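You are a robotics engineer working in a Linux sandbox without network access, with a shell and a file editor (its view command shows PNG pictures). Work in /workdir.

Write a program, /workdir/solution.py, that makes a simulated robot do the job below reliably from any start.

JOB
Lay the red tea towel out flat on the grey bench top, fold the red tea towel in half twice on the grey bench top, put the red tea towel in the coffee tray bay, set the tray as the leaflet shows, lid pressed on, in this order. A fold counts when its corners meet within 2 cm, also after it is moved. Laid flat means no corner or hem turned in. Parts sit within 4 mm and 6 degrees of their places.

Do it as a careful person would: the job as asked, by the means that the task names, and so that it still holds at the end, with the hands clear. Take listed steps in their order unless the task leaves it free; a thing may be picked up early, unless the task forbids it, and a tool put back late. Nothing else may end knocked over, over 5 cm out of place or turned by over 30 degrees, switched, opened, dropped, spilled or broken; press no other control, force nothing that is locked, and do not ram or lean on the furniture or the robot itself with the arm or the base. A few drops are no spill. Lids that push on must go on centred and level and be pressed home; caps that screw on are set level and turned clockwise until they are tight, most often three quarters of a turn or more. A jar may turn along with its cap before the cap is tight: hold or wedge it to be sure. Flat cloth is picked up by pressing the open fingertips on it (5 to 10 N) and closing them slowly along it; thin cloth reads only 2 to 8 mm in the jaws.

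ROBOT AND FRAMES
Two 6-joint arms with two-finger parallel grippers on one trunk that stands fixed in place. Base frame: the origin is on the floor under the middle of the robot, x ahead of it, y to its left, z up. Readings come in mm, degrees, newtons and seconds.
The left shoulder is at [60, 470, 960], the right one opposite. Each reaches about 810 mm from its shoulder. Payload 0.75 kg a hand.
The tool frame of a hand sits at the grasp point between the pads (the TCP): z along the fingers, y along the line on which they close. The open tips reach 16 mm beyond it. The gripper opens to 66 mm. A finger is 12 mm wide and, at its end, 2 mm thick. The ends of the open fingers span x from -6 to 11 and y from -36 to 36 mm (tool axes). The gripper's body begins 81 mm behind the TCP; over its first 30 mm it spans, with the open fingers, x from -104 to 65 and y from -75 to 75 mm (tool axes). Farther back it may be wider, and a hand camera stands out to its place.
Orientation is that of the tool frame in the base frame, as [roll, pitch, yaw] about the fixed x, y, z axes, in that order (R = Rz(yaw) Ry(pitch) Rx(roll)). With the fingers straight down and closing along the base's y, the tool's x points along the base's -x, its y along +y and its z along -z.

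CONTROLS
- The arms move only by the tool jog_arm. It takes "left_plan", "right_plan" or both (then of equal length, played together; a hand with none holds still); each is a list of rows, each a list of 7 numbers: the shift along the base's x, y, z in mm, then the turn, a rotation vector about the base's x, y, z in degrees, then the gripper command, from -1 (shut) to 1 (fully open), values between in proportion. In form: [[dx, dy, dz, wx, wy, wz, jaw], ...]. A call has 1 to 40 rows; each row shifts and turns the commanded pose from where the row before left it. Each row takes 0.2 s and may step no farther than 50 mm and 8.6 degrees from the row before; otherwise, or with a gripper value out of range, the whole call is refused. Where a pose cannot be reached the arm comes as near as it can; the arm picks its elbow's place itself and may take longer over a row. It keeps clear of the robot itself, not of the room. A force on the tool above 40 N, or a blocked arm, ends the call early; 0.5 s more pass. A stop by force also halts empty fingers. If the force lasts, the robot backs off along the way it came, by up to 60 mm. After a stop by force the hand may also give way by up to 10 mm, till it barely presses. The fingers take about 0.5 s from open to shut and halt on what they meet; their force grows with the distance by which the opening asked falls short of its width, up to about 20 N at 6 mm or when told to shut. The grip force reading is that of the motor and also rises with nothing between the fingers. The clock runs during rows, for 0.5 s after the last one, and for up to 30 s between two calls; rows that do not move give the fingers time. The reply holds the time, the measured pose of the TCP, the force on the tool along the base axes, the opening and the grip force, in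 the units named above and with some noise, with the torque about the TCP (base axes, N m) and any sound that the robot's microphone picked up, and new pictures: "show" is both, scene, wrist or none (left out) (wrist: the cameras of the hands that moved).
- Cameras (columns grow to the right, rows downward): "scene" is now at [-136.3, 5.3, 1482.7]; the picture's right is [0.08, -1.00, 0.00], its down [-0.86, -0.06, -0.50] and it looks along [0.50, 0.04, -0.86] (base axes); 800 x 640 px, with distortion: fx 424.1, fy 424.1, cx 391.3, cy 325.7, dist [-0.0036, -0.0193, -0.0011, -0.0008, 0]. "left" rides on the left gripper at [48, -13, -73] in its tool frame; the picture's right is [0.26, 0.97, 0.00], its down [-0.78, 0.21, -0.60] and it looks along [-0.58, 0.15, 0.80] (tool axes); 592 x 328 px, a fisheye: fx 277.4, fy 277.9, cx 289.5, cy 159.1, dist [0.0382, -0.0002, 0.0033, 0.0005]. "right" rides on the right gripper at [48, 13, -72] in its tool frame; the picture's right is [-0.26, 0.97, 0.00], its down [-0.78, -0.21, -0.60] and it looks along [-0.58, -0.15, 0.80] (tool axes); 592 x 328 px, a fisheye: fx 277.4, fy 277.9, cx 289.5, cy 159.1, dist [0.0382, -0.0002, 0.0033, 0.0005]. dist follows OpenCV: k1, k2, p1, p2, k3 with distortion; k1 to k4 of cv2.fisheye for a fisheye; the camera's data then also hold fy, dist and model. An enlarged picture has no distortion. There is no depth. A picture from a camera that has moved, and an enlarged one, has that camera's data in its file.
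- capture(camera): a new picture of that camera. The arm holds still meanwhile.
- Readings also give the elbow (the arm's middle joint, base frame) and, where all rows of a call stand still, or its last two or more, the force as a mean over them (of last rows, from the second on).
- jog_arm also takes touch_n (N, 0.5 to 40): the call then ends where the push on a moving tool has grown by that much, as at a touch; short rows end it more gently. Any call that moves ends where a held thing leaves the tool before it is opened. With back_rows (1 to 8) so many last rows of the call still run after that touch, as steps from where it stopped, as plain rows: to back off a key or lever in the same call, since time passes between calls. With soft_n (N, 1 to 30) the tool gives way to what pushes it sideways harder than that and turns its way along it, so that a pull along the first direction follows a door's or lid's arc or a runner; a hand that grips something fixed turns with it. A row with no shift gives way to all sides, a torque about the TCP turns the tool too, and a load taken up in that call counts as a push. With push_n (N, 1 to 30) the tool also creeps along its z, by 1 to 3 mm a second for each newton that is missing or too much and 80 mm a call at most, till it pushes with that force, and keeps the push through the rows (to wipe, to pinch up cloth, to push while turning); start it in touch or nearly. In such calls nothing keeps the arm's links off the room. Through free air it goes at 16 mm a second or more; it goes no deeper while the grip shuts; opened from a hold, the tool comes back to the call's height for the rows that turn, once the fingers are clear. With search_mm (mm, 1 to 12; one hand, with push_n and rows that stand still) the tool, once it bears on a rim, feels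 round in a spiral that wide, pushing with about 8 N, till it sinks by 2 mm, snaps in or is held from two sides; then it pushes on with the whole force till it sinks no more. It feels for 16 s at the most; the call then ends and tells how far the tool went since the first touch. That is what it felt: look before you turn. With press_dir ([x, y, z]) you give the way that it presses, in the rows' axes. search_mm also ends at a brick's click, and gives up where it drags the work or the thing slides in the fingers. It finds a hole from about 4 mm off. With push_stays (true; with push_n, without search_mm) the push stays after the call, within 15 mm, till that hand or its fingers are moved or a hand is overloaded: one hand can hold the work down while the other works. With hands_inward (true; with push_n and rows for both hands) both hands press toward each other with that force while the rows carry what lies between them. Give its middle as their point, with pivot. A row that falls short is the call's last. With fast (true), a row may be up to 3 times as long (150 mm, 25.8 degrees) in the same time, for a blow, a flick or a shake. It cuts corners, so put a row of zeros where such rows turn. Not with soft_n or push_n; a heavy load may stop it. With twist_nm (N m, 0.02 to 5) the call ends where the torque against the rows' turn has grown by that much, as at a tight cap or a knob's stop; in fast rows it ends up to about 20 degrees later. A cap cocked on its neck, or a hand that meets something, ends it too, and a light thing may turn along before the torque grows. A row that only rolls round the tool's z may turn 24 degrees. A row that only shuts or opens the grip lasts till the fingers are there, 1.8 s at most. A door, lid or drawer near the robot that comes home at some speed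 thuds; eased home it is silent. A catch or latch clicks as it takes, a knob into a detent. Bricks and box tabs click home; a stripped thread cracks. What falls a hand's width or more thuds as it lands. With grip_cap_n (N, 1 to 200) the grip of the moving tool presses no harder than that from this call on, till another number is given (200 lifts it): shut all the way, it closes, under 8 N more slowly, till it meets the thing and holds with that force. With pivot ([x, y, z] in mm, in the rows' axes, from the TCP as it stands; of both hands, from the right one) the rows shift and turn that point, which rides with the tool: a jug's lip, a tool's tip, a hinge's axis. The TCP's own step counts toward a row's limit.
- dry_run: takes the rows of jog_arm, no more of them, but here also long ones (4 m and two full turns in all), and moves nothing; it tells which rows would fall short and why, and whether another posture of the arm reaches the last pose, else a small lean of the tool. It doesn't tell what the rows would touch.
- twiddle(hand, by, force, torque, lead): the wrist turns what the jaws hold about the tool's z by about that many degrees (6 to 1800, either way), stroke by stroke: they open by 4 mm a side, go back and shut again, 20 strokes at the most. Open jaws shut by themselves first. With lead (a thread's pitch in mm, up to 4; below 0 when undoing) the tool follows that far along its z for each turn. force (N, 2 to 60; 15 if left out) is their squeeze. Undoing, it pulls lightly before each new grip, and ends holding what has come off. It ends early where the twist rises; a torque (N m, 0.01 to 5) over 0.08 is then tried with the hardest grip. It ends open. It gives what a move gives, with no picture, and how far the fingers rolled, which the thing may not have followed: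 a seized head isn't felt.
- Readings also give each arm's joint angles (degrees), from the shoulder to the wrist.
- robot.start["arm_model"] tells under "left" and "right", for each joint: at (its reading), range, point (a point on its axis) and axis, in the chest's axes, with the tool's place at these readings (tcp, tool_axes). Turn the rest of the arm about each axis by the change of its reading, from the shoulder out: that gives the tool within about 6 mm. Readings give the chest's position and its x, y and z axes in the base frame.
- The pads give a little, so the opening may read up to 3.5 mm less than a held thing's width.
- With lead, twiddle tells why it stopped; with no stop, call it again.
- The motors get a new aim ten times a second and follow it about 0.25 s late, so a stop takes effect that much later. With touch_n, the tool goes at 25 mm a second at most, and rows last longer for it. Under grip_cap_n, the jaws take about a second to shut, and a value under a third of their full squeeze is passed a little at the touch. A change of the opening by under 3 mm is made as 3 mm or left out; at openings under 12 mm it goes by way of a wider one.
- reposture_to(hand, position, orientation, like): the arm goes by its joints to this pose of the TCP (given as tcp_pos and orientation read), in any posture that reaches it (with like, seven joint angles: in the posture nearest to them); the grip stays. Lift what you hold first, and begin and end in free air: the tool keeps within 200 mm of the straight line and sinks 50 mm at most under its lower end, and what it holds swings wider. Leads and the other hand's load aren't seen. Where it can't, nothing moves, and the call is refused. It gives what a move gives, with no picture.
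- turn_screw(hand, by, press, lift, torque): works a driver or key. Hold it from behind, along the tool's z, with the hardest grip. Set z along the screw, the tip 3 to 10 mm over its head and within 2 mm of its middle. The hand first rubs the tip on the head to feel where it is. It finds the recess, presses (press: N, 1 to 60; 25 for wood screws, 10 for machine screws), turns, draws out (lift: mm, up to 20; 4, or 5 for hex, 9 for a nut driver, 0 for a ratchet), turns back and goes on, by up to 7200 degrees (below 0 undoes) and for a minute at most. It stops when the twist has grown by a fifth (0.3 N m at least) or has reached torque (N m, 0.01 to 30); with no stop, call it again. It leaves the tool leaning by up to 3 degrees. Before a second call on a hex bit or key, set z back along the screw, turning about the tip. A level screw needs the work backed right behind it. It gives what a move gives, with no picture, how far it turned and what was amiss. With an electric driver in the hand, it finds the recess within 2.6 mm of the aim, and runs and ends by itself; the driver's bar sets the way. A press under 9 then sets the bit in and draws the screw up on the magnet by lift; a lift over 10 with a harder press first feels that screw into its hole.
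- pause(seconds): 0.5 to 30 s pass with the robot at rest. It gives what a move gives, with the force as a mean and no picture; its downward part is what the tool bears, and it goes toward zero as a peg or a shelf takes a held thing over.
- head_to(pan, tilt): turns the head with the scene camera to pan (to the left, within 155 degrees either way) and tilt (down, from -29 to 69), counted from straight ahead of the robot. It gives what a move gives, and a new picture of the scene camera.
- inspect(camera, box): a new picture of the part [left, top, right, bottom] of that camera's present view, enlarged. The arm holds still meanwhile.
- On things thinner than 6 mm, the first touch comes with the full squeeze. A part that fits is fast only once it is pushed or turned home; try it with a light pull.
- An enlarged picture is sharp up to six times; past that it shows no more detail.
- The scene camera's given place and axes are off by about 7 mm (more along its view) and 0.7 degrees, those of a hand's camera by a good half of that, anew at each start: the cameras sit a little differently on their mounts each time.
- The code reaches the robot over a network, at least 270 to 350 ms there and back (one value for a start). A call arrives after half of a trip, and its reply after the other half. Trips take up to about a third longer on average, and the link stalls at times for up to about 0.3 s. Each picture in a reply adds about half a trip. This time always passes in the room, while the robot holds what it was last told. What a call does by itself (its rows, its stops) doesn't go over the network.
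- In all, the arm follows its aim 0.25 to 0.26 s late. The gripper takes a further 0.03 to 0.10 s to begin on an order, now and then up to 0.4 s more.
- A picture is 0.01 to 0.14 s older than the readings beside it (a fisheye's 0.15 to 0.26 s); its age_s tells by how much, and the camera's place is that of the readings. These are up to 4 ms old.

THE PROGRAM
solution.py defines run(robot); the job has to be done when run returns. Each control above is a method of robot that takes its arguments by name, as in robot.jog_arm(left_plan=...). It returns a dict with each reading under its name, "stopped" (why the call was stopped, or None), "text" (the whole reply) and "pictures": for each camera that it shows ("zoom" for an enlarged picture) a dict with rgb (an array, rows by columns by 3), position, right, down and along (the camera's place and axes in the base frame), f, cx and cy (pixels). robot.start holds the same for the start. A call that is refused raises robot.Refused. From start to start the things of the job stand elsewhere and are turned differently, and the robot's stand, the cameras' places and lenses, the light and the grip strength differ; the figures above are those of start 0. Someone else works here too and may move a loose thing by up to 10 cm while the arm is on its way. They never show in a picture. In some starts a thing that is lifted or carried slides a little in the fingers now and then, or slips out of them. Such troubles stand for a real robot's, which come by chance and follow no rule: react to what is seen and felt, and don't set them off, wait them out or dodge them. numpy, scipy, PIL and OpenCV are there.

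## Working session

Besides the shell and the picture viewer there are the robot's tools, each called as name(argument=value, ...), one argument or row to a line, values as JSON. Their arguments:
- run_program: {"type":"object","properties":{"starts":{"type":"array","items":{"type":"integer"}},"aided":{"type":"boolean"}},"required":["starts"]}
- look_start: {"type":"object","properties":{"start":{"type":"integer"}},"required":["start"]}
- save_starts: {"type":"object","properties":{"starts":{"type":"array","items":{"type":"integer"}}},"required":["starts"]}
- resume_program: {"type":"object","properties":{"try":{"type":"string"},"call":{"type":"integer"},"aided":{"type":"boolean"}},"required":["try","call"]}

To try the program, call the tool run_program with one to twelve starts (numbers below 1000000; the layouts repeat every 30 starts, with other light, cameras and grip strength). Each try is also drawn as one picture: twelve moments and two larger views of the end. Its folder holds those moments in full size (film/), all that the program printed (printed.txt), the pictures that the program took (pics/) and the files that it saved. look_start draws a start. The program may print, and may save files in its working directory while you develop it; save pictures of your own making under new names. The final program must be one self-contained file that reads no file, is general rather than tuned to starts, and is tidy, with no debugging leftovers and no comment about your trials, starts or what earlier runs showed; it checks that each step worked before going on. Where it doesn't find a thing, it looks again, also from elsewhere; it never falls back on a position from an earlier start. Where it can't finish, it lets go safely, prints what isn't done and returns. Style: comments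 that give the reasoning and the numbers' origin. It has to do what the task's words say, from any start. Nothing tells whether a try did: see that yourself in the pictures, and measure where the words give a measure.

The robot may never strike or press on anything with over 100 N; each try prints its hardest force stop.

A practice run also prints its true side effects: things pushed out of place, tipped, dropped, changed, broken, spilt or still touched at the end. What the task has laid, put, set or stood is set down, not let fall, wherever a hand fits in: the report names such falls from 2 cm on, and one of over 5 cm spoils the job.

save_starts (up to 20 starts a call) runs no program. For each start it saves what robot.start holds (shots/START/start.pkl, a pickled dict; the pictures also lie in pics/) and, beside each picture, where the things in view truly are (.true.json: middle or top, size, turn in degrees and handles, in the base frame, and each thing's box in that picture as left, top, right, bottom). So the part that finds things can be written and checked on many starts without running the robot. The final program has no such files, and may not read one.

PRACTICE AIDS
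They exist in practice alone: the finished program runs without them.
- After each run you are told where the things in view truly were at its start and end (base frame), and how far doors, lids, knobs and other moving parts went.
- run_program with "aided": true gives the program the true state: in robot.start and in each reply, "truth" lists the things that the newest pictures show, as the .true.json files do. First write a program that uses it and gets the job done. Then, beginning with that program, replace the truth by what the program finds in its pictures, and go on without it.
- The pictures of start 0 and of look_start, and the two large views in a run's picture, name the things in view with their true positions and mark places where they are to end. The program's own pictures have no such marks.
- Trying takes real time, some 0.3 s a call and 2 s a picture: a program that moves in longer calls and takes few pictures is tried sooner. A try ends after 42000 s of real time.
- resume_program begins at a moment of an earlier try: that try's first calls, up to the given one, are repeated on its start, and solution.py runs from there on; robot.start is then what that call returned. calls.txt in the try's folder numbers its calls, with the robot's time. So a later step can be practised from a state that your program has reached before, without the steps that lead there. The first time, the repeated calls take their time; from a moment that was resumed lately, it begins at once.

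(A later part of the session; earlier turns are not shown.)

```bash
cd /workdir; cat dev/core.py
```

```text
import copy

import cv2
import numpy as np
from scipy import ndimage
from scipy.optimize import least_squares, linear_sum_assignment
from scipy.spatial import cKDTree
from scipy.spatial.transform import Rotation

# ---------------------------------------------------------------------------
# Geometry (mm, degrees, base frame)
# ---------------------------------------------------------------------------

UP = np.array([0.0, 0.0, 1.0])


def vec(*a):
    return np.array(a, float)


def unit(v):
    v = np.asarray(v, float)
    return v / (np.linalg.norm(v) + 1e-12)


def flat(v):
    return vec(v[0], v[1], 0)


def at_height(p, z):
    return vec(p[0], p[1], z)


def dist(a, b):
    """Distance as seen from above."""
    return float(np.hypot(a[0] - b[0], a[1] - b[1]))


def heading(v):
    return float(np.degrees(np.arctan2(v[1], v[0])))


def toward(deg):
    return vec(np.cos(np.radians(deg)), np.sin(np.radians(deg)), 0)


def wrap(deg):
    return (deg + 180) % 360 - 180


def turn(axis, deg):
    return Rotation.from_rotvec(unit(axis) * deg, degrees=True).as_matrix()


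def about_y(deg):
    return turn([0, 1, 0], deg)


def about_z(deg):
    return turn(UP, deg)


def rotation_vector(R):
    return Rotation.from_matrix(R).as_rotvec(degrees=True)


def between(R0, R1, t):
    return Rotation.from_rotvec(rotation_vector(R1 @ R0.T) * t, degrees=True).as_matrix() @ R0


def down(camera_side):
    """Fingers straight down, the hand camera (tool x) toward the given heading."""
    return about_z(camera_side + 180) @ about_y(180)


def leaning(R, way, deg):
    """R with the fingertips swung toward the horizontal direction `way`."""
    return turn(np.cross(flat(way), UP), deg) @ R


# ---------------------------------------------------------------------------
# Cameras
# ---------------------------------------------------------------------------

class View:
    """One picture with the geometry of the camera that took it."""

    def __init__(self, pic):
        self.rgb = np.ascontiguousarray(pic["rgb"])
        self.position = np.array(pic["position"], float)
        self.axes = np.column_stack([pic["right"], pic["down"], pic["along"]]).astype(float)
        self.f = vec(pic["f"], pic.get("fy", pic["f"]))
        self.centre = vec(pic["cx"], pic["cy"])
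        self.k = np.array(pic.get("dist", np.zeros(5)), float)
        self.fisheye = pic.get("model") == "fisheye"

    def corrected(self, error):
        """The same picture from a camera shifted (mm) and turned (degrees) about its own axes."""
        view = copy.copy(self)
        view.position = self.position + self.axes @ error[:3]
        view.axes = self.axes @ Rotation.from_rotvec(error[3:], degrees=True).as_matrix()
        return view

    def _bend(self, xy):
        x, y = xy[..., 0], xy[..., 1]
        k1, k2, p1, p2, k3 = self.k
        r2 = x * x + y * y
        s = 1 + r2 * (k1 + r2 * (k2 + r2 * k3))
        return np.stack([x * s + 2 * p1 * x * y + p2 * (r2 + 2 * x * x),
                         y * s + p1 * (r2 + 2 * y * y) + 2 * p2 * x * y], -1)

    def _spread(self, t):
        return 1 + sum(k * t ** (2 * i + 2) for i, k in enumerate(self.k))

    def pixel(self, points):
        d = (np.asarray(points, float) - self.position) @ self.axes
        if self.fisheye:
            r = np.hypot(d[..., 0], d[..., 1]) + 1e-9
            t = np.arctan2(r, d[..., 2])
            xy = d[..., :2] * (t * self._spread(t) / r)[..., None]
        else:
            xy = self._bend(d[..., :2] / np.maximum(d[..., 2:], 1e-3))
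        return self.centre + self.f * xy

    def ray(self, uv):
        seen = (np.asarray(uv, float) - self.centre) / self.f
        if self.fisheye:
            r = np.linalg.norm(seen, axis=-1, keepdims=True) + 1e-9
            t = r
            for _ in range(6):
                t = r / self._spread(t)
            d = np.concatenate([seen / r * np.sin(t), np.cos(t)], -1)
        else:
            xy = seen
            for _ in range(6):
                xy = xy + seen - self._bend(xy)
            d = np.concatenate([xy, np.ones_like(xy[..., :1])], -1)
            d /= np.linalg.norm(d, axis=-1, keepdims=True)
        return d @ self.axes.T

    def on_level(self, uv, z):
        d = self.ray(uv)
        return self.position + d * ((z - self.position[2]) / np.minimum(d[..., 2], -1e-3))[..., None]


# ---------------------------------------------------------------------------
# Arms
# ---------------------------------------------------------------------------

# Link lengths and the upper arm's crank, as robot.start["arm_model"] gives them.
UPPER_ARM, FOREARM, HAND, CRANK = 305.9, 300.0, 200.0, 11.31
TIP = 16.0          # the fingertips reach this far beyond the TCP
TIPS = vec(4, 0, TIP)
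# Outline of a finger's end as its camera sees it (tool axes, y from the jaw's face), measured in a hand picture.
FINGER = np.array([[13.2, 8.5, -4], [9, 1, TIP], [9, 0.3, TIP], [-1, 0.3, TIP], [-5.4, 0.3, -9]])
FULL_WIDTH = 66.0
# Half the play that friction leaves between aim and reading in waist, shoulder and elbow.
PLAY = vec(0.25, 0.58, 0.48)
# The joints' stiffness in N mm per degree, which matches how the force grows when the hand presses.
STIFFNESS = vec(750, 4600, 4000, 175, 650, 175)


class Arm:
    """One arm. Every move is planned from the measured pose, with the joints' play taken up."""

    def __init__(self, bot, name):
        self.bot, self.name = bot, name
        self.side = 1 if name == "left" else -1
        self.shoulder = vec(60, 470 * self.side, 960)
        self.slack = np.zeros(3)    # the side of its play on which each joint rests, -1 to 1
        self.strain = np.zeros(6)   # how far each joint's command lies beyond it while the hand bears on something
        self.jaw = 1.0 if self.width > 30 else -1.0
        self.camera_error = np.zeros(6)

    p = property(lambda self: np.array(self.bot.now[self.name + "_tcp_pos"], float))
    R = property(lambda self: Rotation.from_euler("xyz", self.bot.now[self.name + "_orientation"], degrees=True).as_matrix())
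    tips = property(lambda self: self.p + self.R @ TIPS)
    width = property(lambda self: self.bot.now[self.name + "_gripper_width"])
    force = property(lambda self: np.array(self.bot.now[self.name + "_ft_force"], float))

    def bearing(self, p):
        return heading(flat(p) - self.shoulder)

    def radial(self, p, pitch, roll=0):
        """The tool in the arm's own plane: pitch 0 is level, 90 down; roll 0 has the camera below."""
        return about_z(self.bearing(p)) @ about_y(90 + pitch) @ about_z(roll)

    def joints(self, p, R):
        """Waist, shoulder, elbow, forearm roll, wrist pitch and wrist roll for a pose."""
        w = p - HAND * R[:, 2] - self.shoulder
        d = min(np.linalg.norm(w), UPPER_ARM + FOREARM - 0.01)
        lift = np.degrees(np.arccos((UPPER_ARM ** 2 + d * d - FOREARM ** 2) / (2 * UPPER_ARM * d)))
        bend = np.degrees(np.arccos((d * d - UPPER_ARM ** 2 - FOREARM ** 2) / (2 * UPPER_ARM * FOREARM)))
        waist = heading(w)
        shoulder = np.degrees(np.arctan2(np.hypot(w[0], w[1]), w[2])) - lift - CRANK
        M = (about_z(waist) @ about_y(shoulder + bend + CRANK)).T @ R
        pitch, roll = np.degrees(np.arccos(np.clip(M[2, 2], -1, 1))), heading(M[:, 2])
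        N = (about_z(roll) @ about_y(pitch)).T @ M
        return vec(waist, shoulder, bend + CRANK, roll, pitch, heading(N[:, 0]))

    def pose(self, q):
        waist = about_z(q[0])
        fore = waist @ about_y(q[1] + q[2])
        R = fore @ about_z(q[3]) @ about_y(q[4]) @ about_z(q[5])
        upper = waist @ about_y(q[1] + CRANK)
        return self.shoulder + UPPER_ARM * upper[:, 2] + FOREARM * fore[:, 2] + HAND * R[:, 2], R

    def reaches(self, p, R):
        """True with a few degrees in hand at the shoulder (70), elbow and wrist (126, 175) limits."""
        q = self.joints(p, R)
        return q[1] < 66 and q[2] > 28 and abs(q[3]) < 168 and 8 < q[4] < 121 and abs(q[5]) < 168

    def _aim(self, p, R):
        """The command that brings the arm to rest at a pose, given its sag and its play."""
        q = self.joints(p, R) + self.strain
        q[:3] += vec(0, -0.0022 * dist(p, self.shoulder), -0.5) + PLAY * self.slack
        return self.pose(q)

    def aims(self, way):
        """Commands for the present pose and for each (p, R) of a way."""
        p0, R0 = self.p, self.R
        out = [self._aim(p0, R0)]
        self.strain = np.zeros(6)
        for p, R in way:
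            p, R = np.asarray(p, float), R0 if R is None else R
            t = 1 - min(1.0, 15 / (np.linalg.norm(p - p0) + 1e-6))
            change = (self.joints(p, R) - self.joints(p0 + (p - p0) * t, between(R0, R, t)))[:3]
            self.slack = np.where(np.abs(change) > 0.09, np.sign(change), self.slack)
            out.append(self._aim(p, R))
            p0, R0 = p, R
        return out

    def arc(self, p, R, n=8, start=None):
        """Waypoints along which all joints turn evenly, so that the wrist never flips."""
        q0, q1 = self.joints(*(start or (self.p, self.R))), self.joints(p, R)
        return [self.pose(q0 + (q1 - q0) * t) for t in np.linspace(0, 1, n + 1)[1:]]

    def move(self, *way, **how):
        return self.bot.move({self: way}, **how)

    def go(self, p, R=None, **how):
        return self.move((p, R), **how)

    def bear(self, p, R, **how):
        """Aim at a pose below a surface: the soft arm then presses with 0.5 to 1.3 N for each mm."""
        reply = self.go(p, R, **how)
        if not reply["stopped"]:
            self.strain = self.joints(p, R) - self.joints(self.p, self.R)
        return reply

    def load(self, force):
        """Press with the fingertips by so much more. Each joint takes up just its share, so they do not skid."""
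        q = self.joints(self.p, self.R)
        levers = np.array([(p + R @ TIPS - self.tips) / np.radians(0.1) for p, R in map(self.pose, q + 0.1 * np.eye(6))])
        p0, R0 = self.pose(q + self.strain)
        self.strain = self.strain + levers @ force / STIFFNESS
        p1, R1 = self.pose(q + self.strain)
        if self.rows([[*(p1 - p0) / 3, *rotation_vector(R1 @ R0.T) / 3, self.jaw]] * 3 + still(self, 3))["stopped"]:
            self.strain = np.zeros(6)
        return self.strain.any()

    def settle(self, p, R, within=1.5, tries=4, **how):
        """Go to a pose and correct until the reading agrees with it."""
        for _ in range(tries):
            self.go(p, R, **how)
            if np.linalg.norm(self.p - p) < within:
                break

    def rows(self, rows, **options):
        return self.bot.rows({self: rows}, **options)

    def grip(self, width, **options):
        return self.rows([[0, 0, 0, 0, 0, 0, jaw_for(width)]], **options)

    def swing(self, p, R, **how):
        return self.move(*self.arc(p, R), **how)

    def look(self):
        return View(self.bot.call("capture", camera=self.name)["pictures"][self.name]).corrected(self.camera_error)

    def calibrate(self):
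        """Find the open fingertips in the hand's picture and put its camera right by them.

        The fingers are dark, so this needs something lighter behind them; it tells whether that was so."""
        view = View(self.bot.call("capture", camera=self.name)["pictures"][self.name])
        light = np.log(cv2.GaussianBlur(view.rgb.max(2).astype(np.float32), (0, 0), 0.7) + 10)
        points, seen, search = [], [], 26
        for side in (-1, 1):
            outline = self.p + ((FINGER + [0, self.width / 2, 0]) * [1, side, 1]) @ self.R.T
            uv = view.pixel(outline)
            left, top = origin = np.floor(uv.min(0)).astype(int) - 5
            columns, rows = np.ceil(uv.max(0)).astype(int) + 6 - origin
            edge = np.zeros((rows, columns), np.float32)
            for a, b in zip(uv[:-1], uv[1:]):
                outward = 1.5 * side * unit([a[1] - b[1], b[0] - a[0]])
                for point in np.linspace(a, b, 2 * int(np.linalg.norm(b - a)) + 2):
                    for sign in (1, -1):
                        edge[tuple(np.round(point + sign * outward - origin).astype(int)[::-1])] += sign
            window = light[top - search:top + rows + search, left - search:left + columns + search]
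            _, contrast, _, at = cv2.minMaxLoc(cv2.matchTemplate(window, edge / edge.clip(0).sum(), cv2.TM_CCORR))
            if contrast < 0.4:
                return False
            points.append(outline[2])
            seen.append(uv[2] + at - search)
        likely = vec(2.5, 2.5, 4, 0.35, 0.35, 0.35)     # the size of the mount's errors, as specified
        self.camera_error = least_squares(
            lambda e: np.concatenate([(view.corrected(e).pixel(points) - seen).ravel(), e / likely]), np.zeros(6)).x
        return True


def still(arm, n):
    return [[0, 0, 0, 0, 0, 0, arm.jaw]] * n


def jaw_for(width):
    return float(np.clip(2 * width / FULL_WIDTH - 1, -1, 1))


class Bot:
    """The robot with its latest readings."""

    def __init__(self, robot):
        self.robot = robot
        self.now = dict(robot.start)
        self.scene = View(robot.start["pictures"]["scene"]) if "scene" in robot.start.get("pictures", {}) else None
        self.scene_error = np.zeros(6)
        self.left, self.right = Arm(self, "left"), Arm(self, "right")

    def call(self, control, **arguments):
        reply = getattr(self.robot, control)(**arguments)
        self.now.update(reply)
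        if "scene" in reply.get("pictures", {}):
            self.scene = View(reply["pictures"]["scene"]).corrected(self.scene_error)
        return reply

    def rows(self, plans, **options):
        for arm, rows in plans.items():
            arm.jaw = rows[-1][6]
        return self.call("jog_arm", **{arm.name + "_plan": np.array(rows, float).tolist() for arm, rows in plans.items()},
                         **options)

    def move(self, ways, step=35, twist=7.5, width=None, **options):
        """Move one arm or both in step through their waypoints; `step` is mm per 0.2 s row."""
        aims = {arm: arm.aims(way) for arm, way in ways.items()}
        plans = {arm: [] for arm in ways}
        for i in range(len(next(iter(ways.values())))):
            legs = {arm: np.concatenate([a[i + 1][0] - a[i][0], rotation_vector(a[i + 1][1] @ a[i][1].T)])
                    for arm, a in aims.items()}
            n = int(np.ceil(max(max(np.linalg.norm(leg[:3]) / step, np.linalg.norm(leg[3:]) / twist, 1)
                                for leg in legs.values())))
            for arm, leg in legs.items():
                if width is not None:
                    arm.jaw = jaw_for(width)
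                plans[arm] += [(leg / n).tolist() + [arm.jaw]] * n
        for first in range(0, len(next(iter(plans.values()))), 40):
            reply = self.rows({arm: rows[first:first + 40] for arm, rows in plans.items()}, **options)
            if reply["stopped"]:
                break
        return reply

    def zoom(self, point, size):
        """An enlarged picture, `size` scene pixels wide, around a point."""
        rows, columns = self.scene.rgb.shape[:2]
        half = np.minimum(vec(size, 0.8 * size), vec(columns, rows)) / 2
        middle = np.clip(self.scene.pixel(point), half, vec(columns, rows) - half)
        box = [int(a) for a in (*(middle - half), *(middle + half))]
        return View(self.call("inspect", camera="scene", box=box)["pictures"]["zoom"]).corrected(self.scene_error)
```

```bash
cd /workdir; cat dev/cloth.py
```

```text
# ---------------------------------------------------------------------------
# Handling cloth
# ---------------------------------------------------------------------------

AHEAD = vec(1, 0, 0)
SCOOP_WIDTH = 64


def pressing(newtons):
    return dict(push_n=newtons, press_dir=[0, 0, -1])


def holding(arm):
    """Empty jaws shut to 0.0 mm, or stop short of that with no force. One layer of cloth reads 1 to 2 mm."""
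    return arm.jaw < -0.9 and arm.width > 0.3 and arm.bot.now[arm.name + "_grasp_force"] > 0.8


def keep(*arms):
    if not all(map(holding, arms)):
        L('   widths',[a.width for a in arms])
        raise Undone("the towel left the fingers")


def travel(arm, p, R, height=880):
    """A way to a pose: straight up to a height that clears everything on the bench, across, and down."""
    start = at_height(arm.p, max(arm.p[2], height)), arm.R
    return [start, *arm.arc(at_height(p, max(p[2], height)), R, start=start), (p, R)]


def reaching(arm, tips, R):
    """The pose with the fingertips at a point, swung outward from R only as far as the reach demands."""
    for lean in range(0, 60, 3):
        Q = leaning(R, toward(arm.bearing(tips)), lean)
        roll = arm.joints(tips - Q @ TIPS, Q)[5]
        Q = Q @ about_z(np.clip(roll, -165, 165) - roll)
        if arm.reaches(tips - Q @ TIPS, Q):
            break
    return tips - Q @ TIPS, Q


def upright(arm, spot, closing, tilts=(-9, 6), side=None):
    """Fingers closing along a level direction, leaning about it only as far as the reach demands."""
    if side is None:
        side = max(heading(closing) + vec(90, -90), key=lambda side: abs(wrap(side - arm.bearing(spot))))
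    outward = toward(side) * np.sign(toward(side) @ (spot - arm.shoulder))
    for lean in range(0, 46, 3):
        R = leaning(down(side), outward, lean)
        if all(arm.reaches(at_height(spot, BENCH - 4) - TIP * R[:, 2], leaning(R, closing, tilt)) for tilt in tilts):
            return R
    raise Undone("it lies out of reach")


def park(bot, *arms):
    """Take hands to the sides, out of the head's view."""
    ways = {}
    for arm in arms:
        p = vec(300, 680 * arm.side, 1040)
        ways[arm] = travel(arm, p, arm.radial(p, 90, np.clip(arm.joints(arm.p, arm.R)[5], -90, 90)), 900)
    bot.move(ways, step=48, twist=8.4)


def try_pinch(bot, hems, Rs, thick):
    Rs, touch, plans = dict(Rs), {}, {}

    def over(arm, height, tilt=0):
        R = leaning(Rs[arm], hems[arm].inward, tilt)
        return at_height(hems[arm].spot, height) - R @ TIPS, R

    def aim(arm, reach):
        slope = Rs[arm][2, 1] * flat(Rs[arm][:, 1])
        return hems[arm].align(arm.look(), reach, lambda p: touch[arm] + (p - arm.tips) @ slope)
    bot.move({arm: travel(arm, *over(arm, BENCH + 45, -9), 880 if dist(arm.tips, hem.spot) > 50 else 0)
              for arm, hem in hems.items()}, width=FULL_WIDTH, step=45)
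    for arm, hem in hems.items():
        arm.calibrate()
        hem.f=hem.align(arm.look(), 32)
    for arm, hem in hems.items():
        # The hand's true lean is off by some degrees, and a finger that hovers catches nothing. So it lands
        # on its inner finger and rolls over until the torque tells that the outer one bears too.
        arm.move(over(arm, BENCH + 25, -9), over(arm, BENCH + 13, -9), step=12, width=hem.width + 6)
        arm.rows(still(arm, 6), **pressing(6))
        arm.rows([[0, 0, 0, *(0.8 * np.cross(hem.inward, UP)), arm.jaw]] * 23, twist_nm=0.15, **pressing(6))
        hem.lv=rotation_vector(arm.R@Rs[arm].T)@np.cross(hem.inward,UP); hem.R0=arm.R
        Rs[arm], touch[arm] = arm.R, arm.tips[2]
        arm.move((arm.p + 20 * UP, None), over(arm, touch[arm] + 14), step=12, width=hem.width)
    for arm, hem in hems.items():
        f=aim(arm, 25)
        arm.settle(*over(arm, touch[arm] + 6, hem.bias), step=8)
        L('    ',arm.name[0],'shift',hem.f[:2],f[:2],'level %.1f z %.0f'%(hem.lv,touch[arm]))
        # Closing, the hand follows so that the inner finger keeps its place, and rolls to keep the outer one down.
        widths = np.append(np.linspace(arm.width, 12, 7), [0, 0, 0])
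        rolls = np.diff(np.degrees(thick / np.maximum(widths, 14)))
        plans[arm] = still(arm, 8) + [[*(hem.sweep * less / 2 * hem.inward), *(roll * np.cross(hem.inward, UP)), jaw_for(width)]
                                      for less, roll, width in zip(-np.diff(widths), rolls, widths[1:])]
    bot.rows(plans, **pressing(max(hem.push for hem in hems.values())))
    bot.move({arm: [(arm.p + hem.rise * UP, None)] for arm, hem in hems.items()}, step=8); [held(a,hems[a]) for a in hems]


def pinch(bot, hems, Rs=None, thick=0.2, tries=4):
    """Pinch the cloth, {arm: Hem}, and raise it a little. A hand that comes up empty tries again further in."""
    Rs = Rs or {arm: upright(arm, hem.spot, hem.inward) for arm, hem in hems.items()}
    for _ in range(tries):
        try_pinch(bot, hems, Rs, thick)
        hems = {arm: hem for arm, hem in hems.items() if not holding(arm)}
        if not hems:
            return
        for hem in hems.values():
            hem.depth += 2
    raise Undone("the cloth could not be pinched")


def lower_finger(R):
    """From the TCP to the tip of the lower finger, with the jaws open for scooping."""
    return R @ (TIPS - vec(0, np.sign(R[2, 1]) * SCOOP_WIDTH / 2, 0))


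def trace(bot, arm, hem, R, holder):
    """Take a corner by its faces: a finger goes under the hem where the other hand holds it up, and runs along it."""
    def at(along, depth, z, aside=0):
        Q = leaning(leaning(R, hem.leg, aside), hem.inward, 45)
        return at_height(hem.corner + along * hem.leg + depth * hem.inward, z) - lower_finger(Q), Q

    def finger():
        return arm.p + lower_finger(arm.R)

    def feel(along, depth, z, aside=0):
        arm.go(*at(along, depth, z, aside), width=SCOOP_WIDTH, step=12)
        arm.rows(still(arm, 8), **pressing(3))
        return finger()[2]
    arm.move(*travel(arm, *at(-5, -20, BENCH + 55)), width=FULL_WIDTH, step=45)
    arm.calibrate()
    f=hem.align(arm.look(), 45)
    floor = feel(8, -18, BENCH + 18)
    g=hem.align(arm.look(), 25, lambda p: floor)
    entry = (holder.tips - hem.corner) @ hem.leg - 48
    arm.move(at(15, -20, floor + 25), at(entry - 45, -22, floor + 25, 28), step=25)
    far_floor = feel(entry - 45, -22, floor + 15, 28)
    off = hem_offset(arm.look(), at_height(hem.corner + (entry - 60) * hem.leg, far_floor), hem.inward)
    arm.move(at(entry - 40, off - 22, far_floor + 12, 28), at(entry, off - 22, far_floor + 4, 28), step=8); arm.look()
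    arm.go(*at(entry, off + 28, far_floor + 2, 28), step=6, **pressing(2)); arm.look()
    L(_n[0],'   trace',arm.name[0],f[:2],g[:2],'floor %.0f %.0f %.0f entry %.0f off %.0f'%(floor,far_floor,finger()[2],entry,off))
    arm.move(at(entry - 12, off + 30, far_floor + 7, 28), at((entry + 35) / 2, off / 2 + 30, (floor + far_floor) / 2 + 8), step=7); arm.look()
    arm.move(at(30, hem.depth + 3, floor + 6), step=7)
    moved = copy.deepcopy(hem).align(arm.look(), 30, lambda p: floor + 4)
    hem.corner = hem.corner + moved @ hem.leg * hem.leg
    arm.go(*at(hem.along, hem.depth + 3, floor + 5), step=5); arm.look(); L('   moved %.0f %.0f'%(moved@hem.leg,moved@hem.inward))
    widths, lower = np.append(np.linspace(SCOOP_WIDTH, 12, 6), [0, 0, 0]), unit(finger() - arm.tips)
    arm.rows([[*(less / 2 * lower), 0, 0, 0, jaw_for(width)] for less, width in zip(-np.diff(widths), widths[1:])])


class Pair:
    """Both hands on one edge of the towel, moved as one."""

    def __init__(self, bot, span, Rs):
        """`Rs` are the hands' orientations for when the edge runs from right to left."""
        self.bot, self.span, self.Rs, self.arms = bot, span, Rs, (bot.left, bot.right)

    def pose(self, arm, tips, ahead, lean):
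        return reaching(arm, tips, leaning(about_z(ahead) @ self.Rs[arm], toward(ahead), lean))

    def go(self, *way, **how):
        """Waypoints are (the middle between the fingertips, the heading square to the edge, the lean along it)."""
        self.bot.move({arm: [self.pose(arm, middle + arm.side * self.span / 2 * toward(ahead + 90), ahead, lean)
                             for middle, ahead, lean in way] for arm in self.arms}, **how)
        keep(*self.arms)


def drag(bot, paths):
    """Slide the towel under the shut fingertips, {arm: ten points}. Its layers cling to each other more than to the bench."""
    def pose(arm, p, z):
        return reaching(arm, at_height(p, z), leaning(down(arm.bearing(p) + 180), toward(arm.bearing(p)), 12))
    bot.move({arm: travel(arm, *pose(arm, path[0], BENCH + 40)) for arm, path in paths.items()}, width=0, step=45)
    bot.move({arm: [pose(arm, path[0], BENCH + 12)] for arm, path in paths.items()}, step=10)
    bot.rows({arm: still(arm, 8) for arm in paths}, **pressing(3))
    for k in (1, 4, 7):
        bot.move({arm: [pose(arm, p, arm.tips[2]) for p in path[k:k + 3]] for arm, path in paths.items()}, step=4, **pressing(3))
    bot.move({arm: [(arm.p + 45 * UP, None)] for arm in paths}, step=12)
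    park(bot, *paths)


def comb_out(bot, arms, way, length):
    """Open just enough to let the cloth run, and stroke its edge flat in leaving."""
    bot.move({arm: [(arm.p, None)] for arm in arms}, width=16)
    bot.call("pause", seconds=0.5)
    bot.move({arm: [reaching(arm, arm.tips + step, arm.R) for step in
                    (0.45 * length * way - 6 * UP, length * way - 8 * UP, length * way + 30 * UP)] for arm in arms}, step=8)


def hang(bot, holder, twist):
    """Hold the towel up so that its lowest corner is at a handy height, and return about where that is."""
    def hold(z):
        p = vec(350, 30 * holder.side, z)
        holder.swing(p, about_z(twist * holder.side) @ holder.radial(p, (1400 - z) * 0.18), step=25)
        bot.call("pause", seconds=1)
        keep(holder)
    hold(1400)
    below = holder.p[2] - neck(bot.zoom(at_height(holder.p, 1120), 440), holder.p)[2]
    hold(np.clip(1150 + below, 1340, 1480))
    return at_height(holder.p, max(holder.p[2] - below, 1020))


def catch_pose(arm, p):
    return about_z(-20 * arm.side) @ arm.radial(p, -25, 180)


def wait_pose(arm):
    p = at_height(arm.shoulder + 420 * toward(-38 * arm.side), 1150)
    return p, catch_pose(arm, p)


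def neck(view, near):
    """The middle of the hanging towel 20 mm above its lowest point, on the upright plane through `near`."""
    points = hanging_outline(view, near)
    low, across = lowest(points), np.cross(UP, unit(flat(near - view.position)))
    band = (points[(np.abs(points[:, 2] - low[2] - 20) < 3) & (np.hypot(*(points - low)[:, :2].T) < 60)] - low) @ across
    return low + 20 * UP + across * (band.min(initial=20) + band.max(initial=-20)) / 2


def catch(bot, arm, holder, twist, deeper):
    """Take the lowest corner of the hanging towel. Returns how far below the holder it hung, or 0."""
    spot = hang(bot, holder, twist)
    plumb = holder.p; z0=spot[2]
    R = catch_pose(arm, spot)
    ahead = unit(flat(R[:, 2]))
    across = np.cross(UP, ahead)
    # The hand's true place is centimetres off up here, so it goes by its own camera: four looks from
    # side to side, of which only those count that show the corner between the fingers.
    origins, rays = [], []; miss=0
    for k in range(9):
        arm.go(spot - 110 * ahead + (0, 25, -42, 42)[len(rays)] * across - 30 * UP, R, width=FULL_WIDTH)
        view = arm.look()
        seen = neck(view, spot)
        if abs((view.position + 95 * unit(seen - view.position) - arm.p) @ R[:, 1]) < 27 and abs(seen[2] - spot[2]) < 45:
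            origins.append(view.position)
            rays.append(unit(seen - view.position))
            seen, miss = meet(origins, rays) if len(rays) > 1 else (seen, 0)
        spot = np.clip(seen, at_height(plumb - 130, 990), plumb + (130, 130, -90))
        if len(rays) == 4:
            break
    arm.go(spot - 50 * ahead - 42 * UP, R)
    grasp = neck(arm.look(), spot) + deeper * ahead
    arm.move((grasp - 45 * UP - 30 * ahead, R), (grasp - 45 * UP, R), (grasp - 15 * UP, R), step=20)
    arm.go(grasp, R, step=8)
    arm.grip(0); arm.look(); C=corners(bot); L(_n[0],'  catch',arm.name[0],'z0 %.0f'%z0,spot,'k %d miss %.1f len %.0f w %.1f'%(k,miss,plumb[2]-spot[2],arm.width),'true d',np.sort(np.linalg.norm(C-holder.p,axis=1)).round(),np.linalg.norm(C-arm.p,axis=1).min().round())
    if holding(arm):
        return plumb[2] - spot[2]
    arm.grip(FULL_WIDTH)
    arm.go(spot - 110 * ahead - 50 * UP, R)
    return 0


def hand_over(bot, holder, taker):
    """The holder lets go, beside the other hand so that the towel falls clear of it."""
    high, low = vec(360, 110 * holder.side, 1300), vec(360, 110 * taker.side, 1200)
    bot.move({holder: holder.arc(high, holder.radial(high, 30)), taker: taker.arc(low, taker.radial(low, 35, 60 * taker.side))})
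    holder.grip(FULL_WIDTH)
    holder.go(holder.p - 90 * toward(holder.bearing(high)))
    p = vec(380, 60 * taker.side, 1320)
    taker.swing(p, taker.radial(p, 20))
```

```bash
cd /workdir; cat dev/spread.py
```

```text
# ---------------------------------------------------------------------------
# The work place
# ---------------------------------------------------------------------------

class Site:
    """The tray, the leaflet, and the patch of bench where the towel is worked.

    Both hands reach the bench only where the tray stands, so the tray goes to the left for that time."""

    def __init__(self, bot):
        self.bot = bot
        park(bot, bot.left, bot.right)
        bot.call("head_to", pan=-5, tilt=50)
        edges = Edges(bot.scene)
        tray, merit = search(edges, TRAY_EDGES, lattice(range(330, 560, 8), range(-250, 150, 8), range(-8, 9, 4)), [5, 5, 2])
        self.home = self.tray = calibrate_scene(bot, tray)
        bot.call("head_to", pan=8, tilt=47)
        self.leaflet, merit = search(Edges(bot.scene), LEAFLET_EDGES, self.home * (1, 1, 0)
                                     + lattice(range(130, 330, 8), range(-220, 60, 8), range(-12, 13, 3)), [5, 5, 2])
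        x, y, _ = self.home
        self.edge = x - 150 - self.bench_beyond(vec(x - 150, y + 100, BENCH), -AHEAD)
        self.aside = y + np.clip(self.bench_beyond(vec(x + 170, y + 300, BENCH), toward(90)) + 120, 400, 545)
        # The near hem lies where the hands clear the platform, and the far one keeps off the leaflet's foot.
        self.near = max(self.edge + 25, min(297, self.leaflet[0] - 27 - WIDTH))
        self.middle = float(np.clip(0, y + 72, self.aside - 185 - LENGTH / 2 - 30))
        L('site',self.home,self.leaflet,'%.2f edge %.0f aside %.0f near %.0f middle %.0f'%(merit,self.edge,self.aside-y,self.near,self.middle))

    def bench_beyond(self, start, way):
        """How far the pale bench top shows from a point on it in a direction."""
        view = self.bot.scene
        band = grid(start + 300 * way, way, np.cross(UP, way), 300, 60)
        light = np.percentile(sample(view, view.rgb.min(2).astype(np.float32), band), 80, axis=1)
        return float(np.count_nonzero(light > 0.62 * np.percentile(light[:200], 90)))

    def towel(self):
        """The towel as the head sees it: first anywhere on the bench, then enlarged."""
        self.bot.call("capture", camera="scene")
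        ring = Spread(self.bot.scene).ring
        pixels = self.bot.scene.pixel(ring)
        return Spread(self.bot.zoom((ring.min(0) + ring.max(0)) / 2, (np.ptp(pixels, axis=0) * (1, 1.25)).max() + 60))

    def pull_tray(self, arm, wall, y):
        """Draw the tray along by the left (1) or the right (-1) wall until its middle is at y. Pushed, it would slew."""
        start = at_height(placed(vec(0, 182.5 * wall, 0), self.tray), 757)
        end = vec(self.home[0], y + 182.5 * wall, 759)
        def pose(tips):
            R = upright(arm, tips, toward(90), [0], 180)
            return tips - R @ TIPS, R
        arm.move(*travel(arm, *pose(start + 45 * UP)), width=56, step=45)
        arm.settle(*pose(start + 25 * UP), within=3, tries=2)
        arm.go(*pose(start), step=12)
        arm.grip(0, grip_cap_n=200); w=arm.width
        if arm.width > 3:
            arm.move(*[pose(tips) for tips in np.linspace(start, end, 7)[1:]], step=20)
            self.tray = vec(self.home[0], arm.tips[1] - 182.5 * wall, 0)
        arm.grip(24)
        arm.go(arm.p + 45 * UP, step=15); L(_n[0],'  tray w',w,self.tray)

    def see_tray(self):
        self.bot.call("head_to", pan=8 + 25 * (self.tray[1] > 200), tilt=47)
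        self.tray, m = find_tray(self.bot, self.tray); L('   tray seen',self.tray,'%.2f'%m)

    is_clear = property(lambda self: self.tray[1] > self.aside - 35)

    def clear(self):
        """Take the tray aside."""
        for _ in range(4):
            if self.is_clear:
                return
            self.pull_tray(self.bot.left, 1, self.aside)
            park(self.bot, self.bot.left)
            self.see_tray()
            self.bot.call("head_to", pan=8, tilt=47)
        raise Undone("the tray would not slide aside")


# ---------------------------------------------------------------------------
# Laying the towel out
# ---------------------------------------------------------------------------

def pick_up(bot, site):
    """Pinch the towel wherever it lies. Returns the hand that holds it."""
    for attempt in range(6):
        heap = site.towel()
        spots = heap.ring.mean(0) + RANDOM.normal(0, 25 + 10 * attempt, (30, 3)) * (1, 1, 0)
        spot = max(spots, key=lambda p: min(heap.depth(p), 45) - 0.2 * dist(p, (400, p[1])))
        arm = bot.left if spot[1] > -40 else bot.right
        try:
            pinch(bot, {arm: Patch(spot, toward(arm.bearing(spot) + 90 + (0, 35, -35)[attempt % 3]))}, thick=2, tries=1)
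            return arm
        except Undone:
            arm.grip(FULL_WIDTH)
            park(bot, arm)
    raise Undone("the towel could not be picked up")


def take_diagonal(bot, site, holder):
    """Get two opposite corners into the hands. What hangs lowest is a corner, and from there the opposite one."""
    holder.go(*reaching(holder, at_height(holder.tips, max(holder.tips[2], 1020)), holder.R), step=25)
    p = vec(380, np.clip(holder.p[1], -60, 280), 1350)
    holder.swing(p, holder.radial(p, 10), step=30)
    keep(holder)
    for _ in range(6):
        taker = bot.right if holder is bot.left else bot.left
        if holder is bot.right:
            site.clear()
        taker.swing(*wait_pose(taker), step=45, width=FULL_WIDTH)
        for twist, deeper in ((0, -4), (22, 6), (-20, -14), (10, 0)):
            length = catch(bot, taker, holder, twist, deeper)
            if length:
                break
        else:
            break
        if length > LENGTH - 5 and site.is_clear:
            return
        hand_over(bot, holder, taker)
        holder = taker
    raise Undone("two opposite corners could not be caught")


def lay_triangle(bot, site):
    """Stretch the diagonal and lay it down, both halves trailing."""
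    arms = bot.left, bot.right
    x, y = max(site.near, 290), max(site.middle, site.home[1] + 75)
    ways = {arm: vec(350, y + 130 * arm.side, 1200) for arm in arms}
    bot.move({arm: arm.arc(p, arm.radial(p, 25, -125 * arm.side)) for arm, p in ways.items()}, step=25)
    pair = Pair(bot, 455, {arm: down(-90 * arm.side) for arm in arms})
    bot.move({arm: arm.arc(*pair.pose(arm, vec(x + 30, y + 160 * arm.side, 1085), 0, 25)) for arm in arms}, step=25)
    pair.go((vec(x + 30, y, 1085), 0, 25), step=12); bot.zoom(vec(x+30,y,980),400)
    pair.go(*[(vec(x + dx, y, BENCH + z), 0, 25) for dx, z in ((-20, 250), (20, 200), (115, 115), (235, 35))], step=20)
    pair.span = 425     # let go under tension, the cloth would spring back in a heap
    pair.go((vec(x + 255, y, BENCH + 28), 0, 25), step=10)


def let_go(bot, arm):
    arm.grip(40)
    arm.move((arm.p + vec(0, 30 * arm.side, 10), None), (arm.p + vec(0, 30 * arm.side, 80), None))
    park(bot, arm)


def take_long_hem(bot, site):
    """Each tip of the triangle shares a long hem with the farther hand. The other hand takes the uppermost tip."""
    triangle, choices = site.towel(), []; pt(bot,'triangle')
    for tip in triangle.corners:
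        keeper, arm = sorted((bot.left, bot.right), key=lambda arm: -dist(arm.tips, tip.point))
        legs = sorted(tip.legs, key=lambda leg: -leg @ (keeper.tips - tip.point))
        if 60 < tip.angle < 120 and tip.point[0] < keeper.tips[0] - 110 and 0.72 < dist(keeper.tips, tip.point) / LENGTH < 1.05:
            choices.append((hem_shows(triangle.view, tip.point, legs[0], 230), keeper, arm, Hem(tip.point, *legs, depth=26))); L('   tip',tip.point[:2],'ang %.0f blunt %.0f d %.0f shows %.2f'%(tip.angle,tip.blunt,dist(keeper.tips,tip.point),choices[-1][0]))
    shows, keeper, arm, hem = max(choices, key=lambda choice: choice[0], default=(0, None, None, None))
    if shows < 0.7:
        raise Undone("no tip of the triangle lies free")
    let_go(bot, arm); hem.sweep=0
    pinch(bot, {arm: hem})
    return Pair(bot, LENGTH - hem.along - 10, {either: down(90 * arm.side) for either in (arm, keeper)})


def lay_sheet(bot, site, pair):
    """Hang the towel from its long hem and draw it down onto the bench, away from the robot.

    The way starts shallow, which bends the bottom hem back before it bears weight and could tuck under."""
    hang, span = WIDTH - 24, pair.span
    def at(x, z, lean=15):
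        return vec(site.near + x, site.middle, BENCH + z), 0, lean
    pair.span = span - 25
    pair.go(at(60, hang + 70), step=25)
    pair.span = span
    pair.go(at(-20, hang + 50), step=15); bot.zoom(vec(site.near-20,site.middle,920),400); bites(bot)
    pair.go(at(-63, hang + 30), at(-63, hang + 14), step=12)
    bot.call("pause", seconds=1)
    pair.go(at(40, hang - 32), at(hang - 22, 30, 10), at(hang - 4, 20, 10), step=15); bot.zoom(vec(430,site.middle,740),300)
    comb_out(bot, pair.arms, AHEAD, 36)
    park(bot, *pair.arms)


def flaws(sheet):
    """By how many mm the outline falls short of a flat towel's, at its worst corner or side."""
    a, b, c, d = corners = sheet.quad()
    sides = [LENGTH - dist(a.point, b.point), LENGTH - dist(c.point, d.point), WIDTH - dist(a.point, c.point), WIDTH - dist(b.point, d.point)]
    L('   sides short',np.array(sides),'blunt',np.array([k.blunt for k in corners]),'ang',np.array([k.angle for k in corners]).round(),'area %.3f'%(sheet.area/LENGTH/WIDTH),len(sheet.corners))
    return max(*sides, *[1.25 * k.blunt for k in corners], 350 * (1 - sheet.area / LENGTH / WIDTH))


def near_hem(sheet):
    """The left and right end of the near long hem, and the direction from it onto the cloth."""
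    a, b = (flat(corner.point) for corner in sheet.quad()[:2])
    if dist(a, b) < LENGTH - 45 or abs(heading(a - b) - 90) > 25:
        raise Undone("the near hem does not lie free")
    return a, b, np.cross(unit(a - b), UP)


def take_near_hem(bot, site, sheet):
    """Take both corners of the near long hem by their faces. Pinched up, they would come out creased and uneven."""
    left, right = bot.left, bot.right
    a, b, u = near_hem(sheet)
    # A hand that leans for scooping reaches 140 mm back, and the platform begins at x = 196.
    drag(bot, {arm: np.linspace((a + b) / 2 + 120 * u + arm.side * 150 * unit(a - b), vec(365 + 120, site.middle + arm.side * 153, 0), 10)
               for arm in (left, right)})
    a, b, u = near_hem(site.towel()); pt(bot,'DRAGGED')
    v, ahead = unit(a - b), heading(u)
    Rs = {arm: down(90 * arm.side) for arm in (left, right)}
    pinch(bot, {left: Pleat(b + np.clip(-b[1], 150, 220) * v, u)}, thick=0)
    tips, R = at_height(left.tips, BENCH + 45), leaning(leaning(down(ahead + 180), -v, 30), -u, 12)
    left.go(*reaching(left, tips, R), step=10)
    hems = {left: Hem(a - 25 * v, -v, u, 20, 21), right: Hem(b + 30 * v, v, u, 20, 21)}
    trace(bot, right, hems[right], about_z(ahead) @ Rs[right], left)
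    left.grip(40)
    tips, R = at_height(b + 15 * v + 21 * u, BENCH + 42), leaning(leaning(down(ahead - 90), v, 12), -u, 15)
    bot.move({left: [(left.p + 70 * UP + 30 * v, None)] * 2, right: [(right.p + 20 * UP, None), reaching(right, tips, R)]}, step=12); held(right,hems[right])
    keep(right)
    trace(bot, left, hems[left], about_z(ahead) @ Rs[left], right)
    pair = Pair(bot, LENGTH - 40 + P.get('ex',6), Rs)
    pair.go((at_height((left.tips + right.tips) / 2, BENCH + 55), ahead, 0), step=12); held(left,hems[left])
    return pair, hems


def one_hand(bot):
    """After a mishap: free all hands but one that still holds the towel, and return that one."""
    holder = max((arm for arm in (bot.left, bot.right) if holding(arm)), key=lambda arm: RANDOM.random(), default=None)
    for arm in (bot.left, bot.right):
        if arm is not holder:
            let_go(bot, arm)
    return holder


def lay_flat(bot, site, holder=None):
    """Laying by the near hem turns the towel over, so what was creased in the fingers then hangs free."""
    take_diagonal(bot, site, holder or pick_up(bot, site)); L(_n[0],'DIAGONAL',bot.now['clock'])
    lay_triangle(bot, site); L(_n[0],'TRIANGLE')
    pair = take_long_hem(bot, site); L(_n[0],'LONG HEM')
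    for _ in range(4):
        lay_sheet(bot, site, pair)
        sheet = site.towel(); pt(bot,'SHEET')
        if flaws(sheet) < 15:
            return sheet
        pair, _ = take_near_hem(bot, site, sheet); L(_n[0],'NEAR HEM')
    raise Undone("the towel does not lie flat")
```

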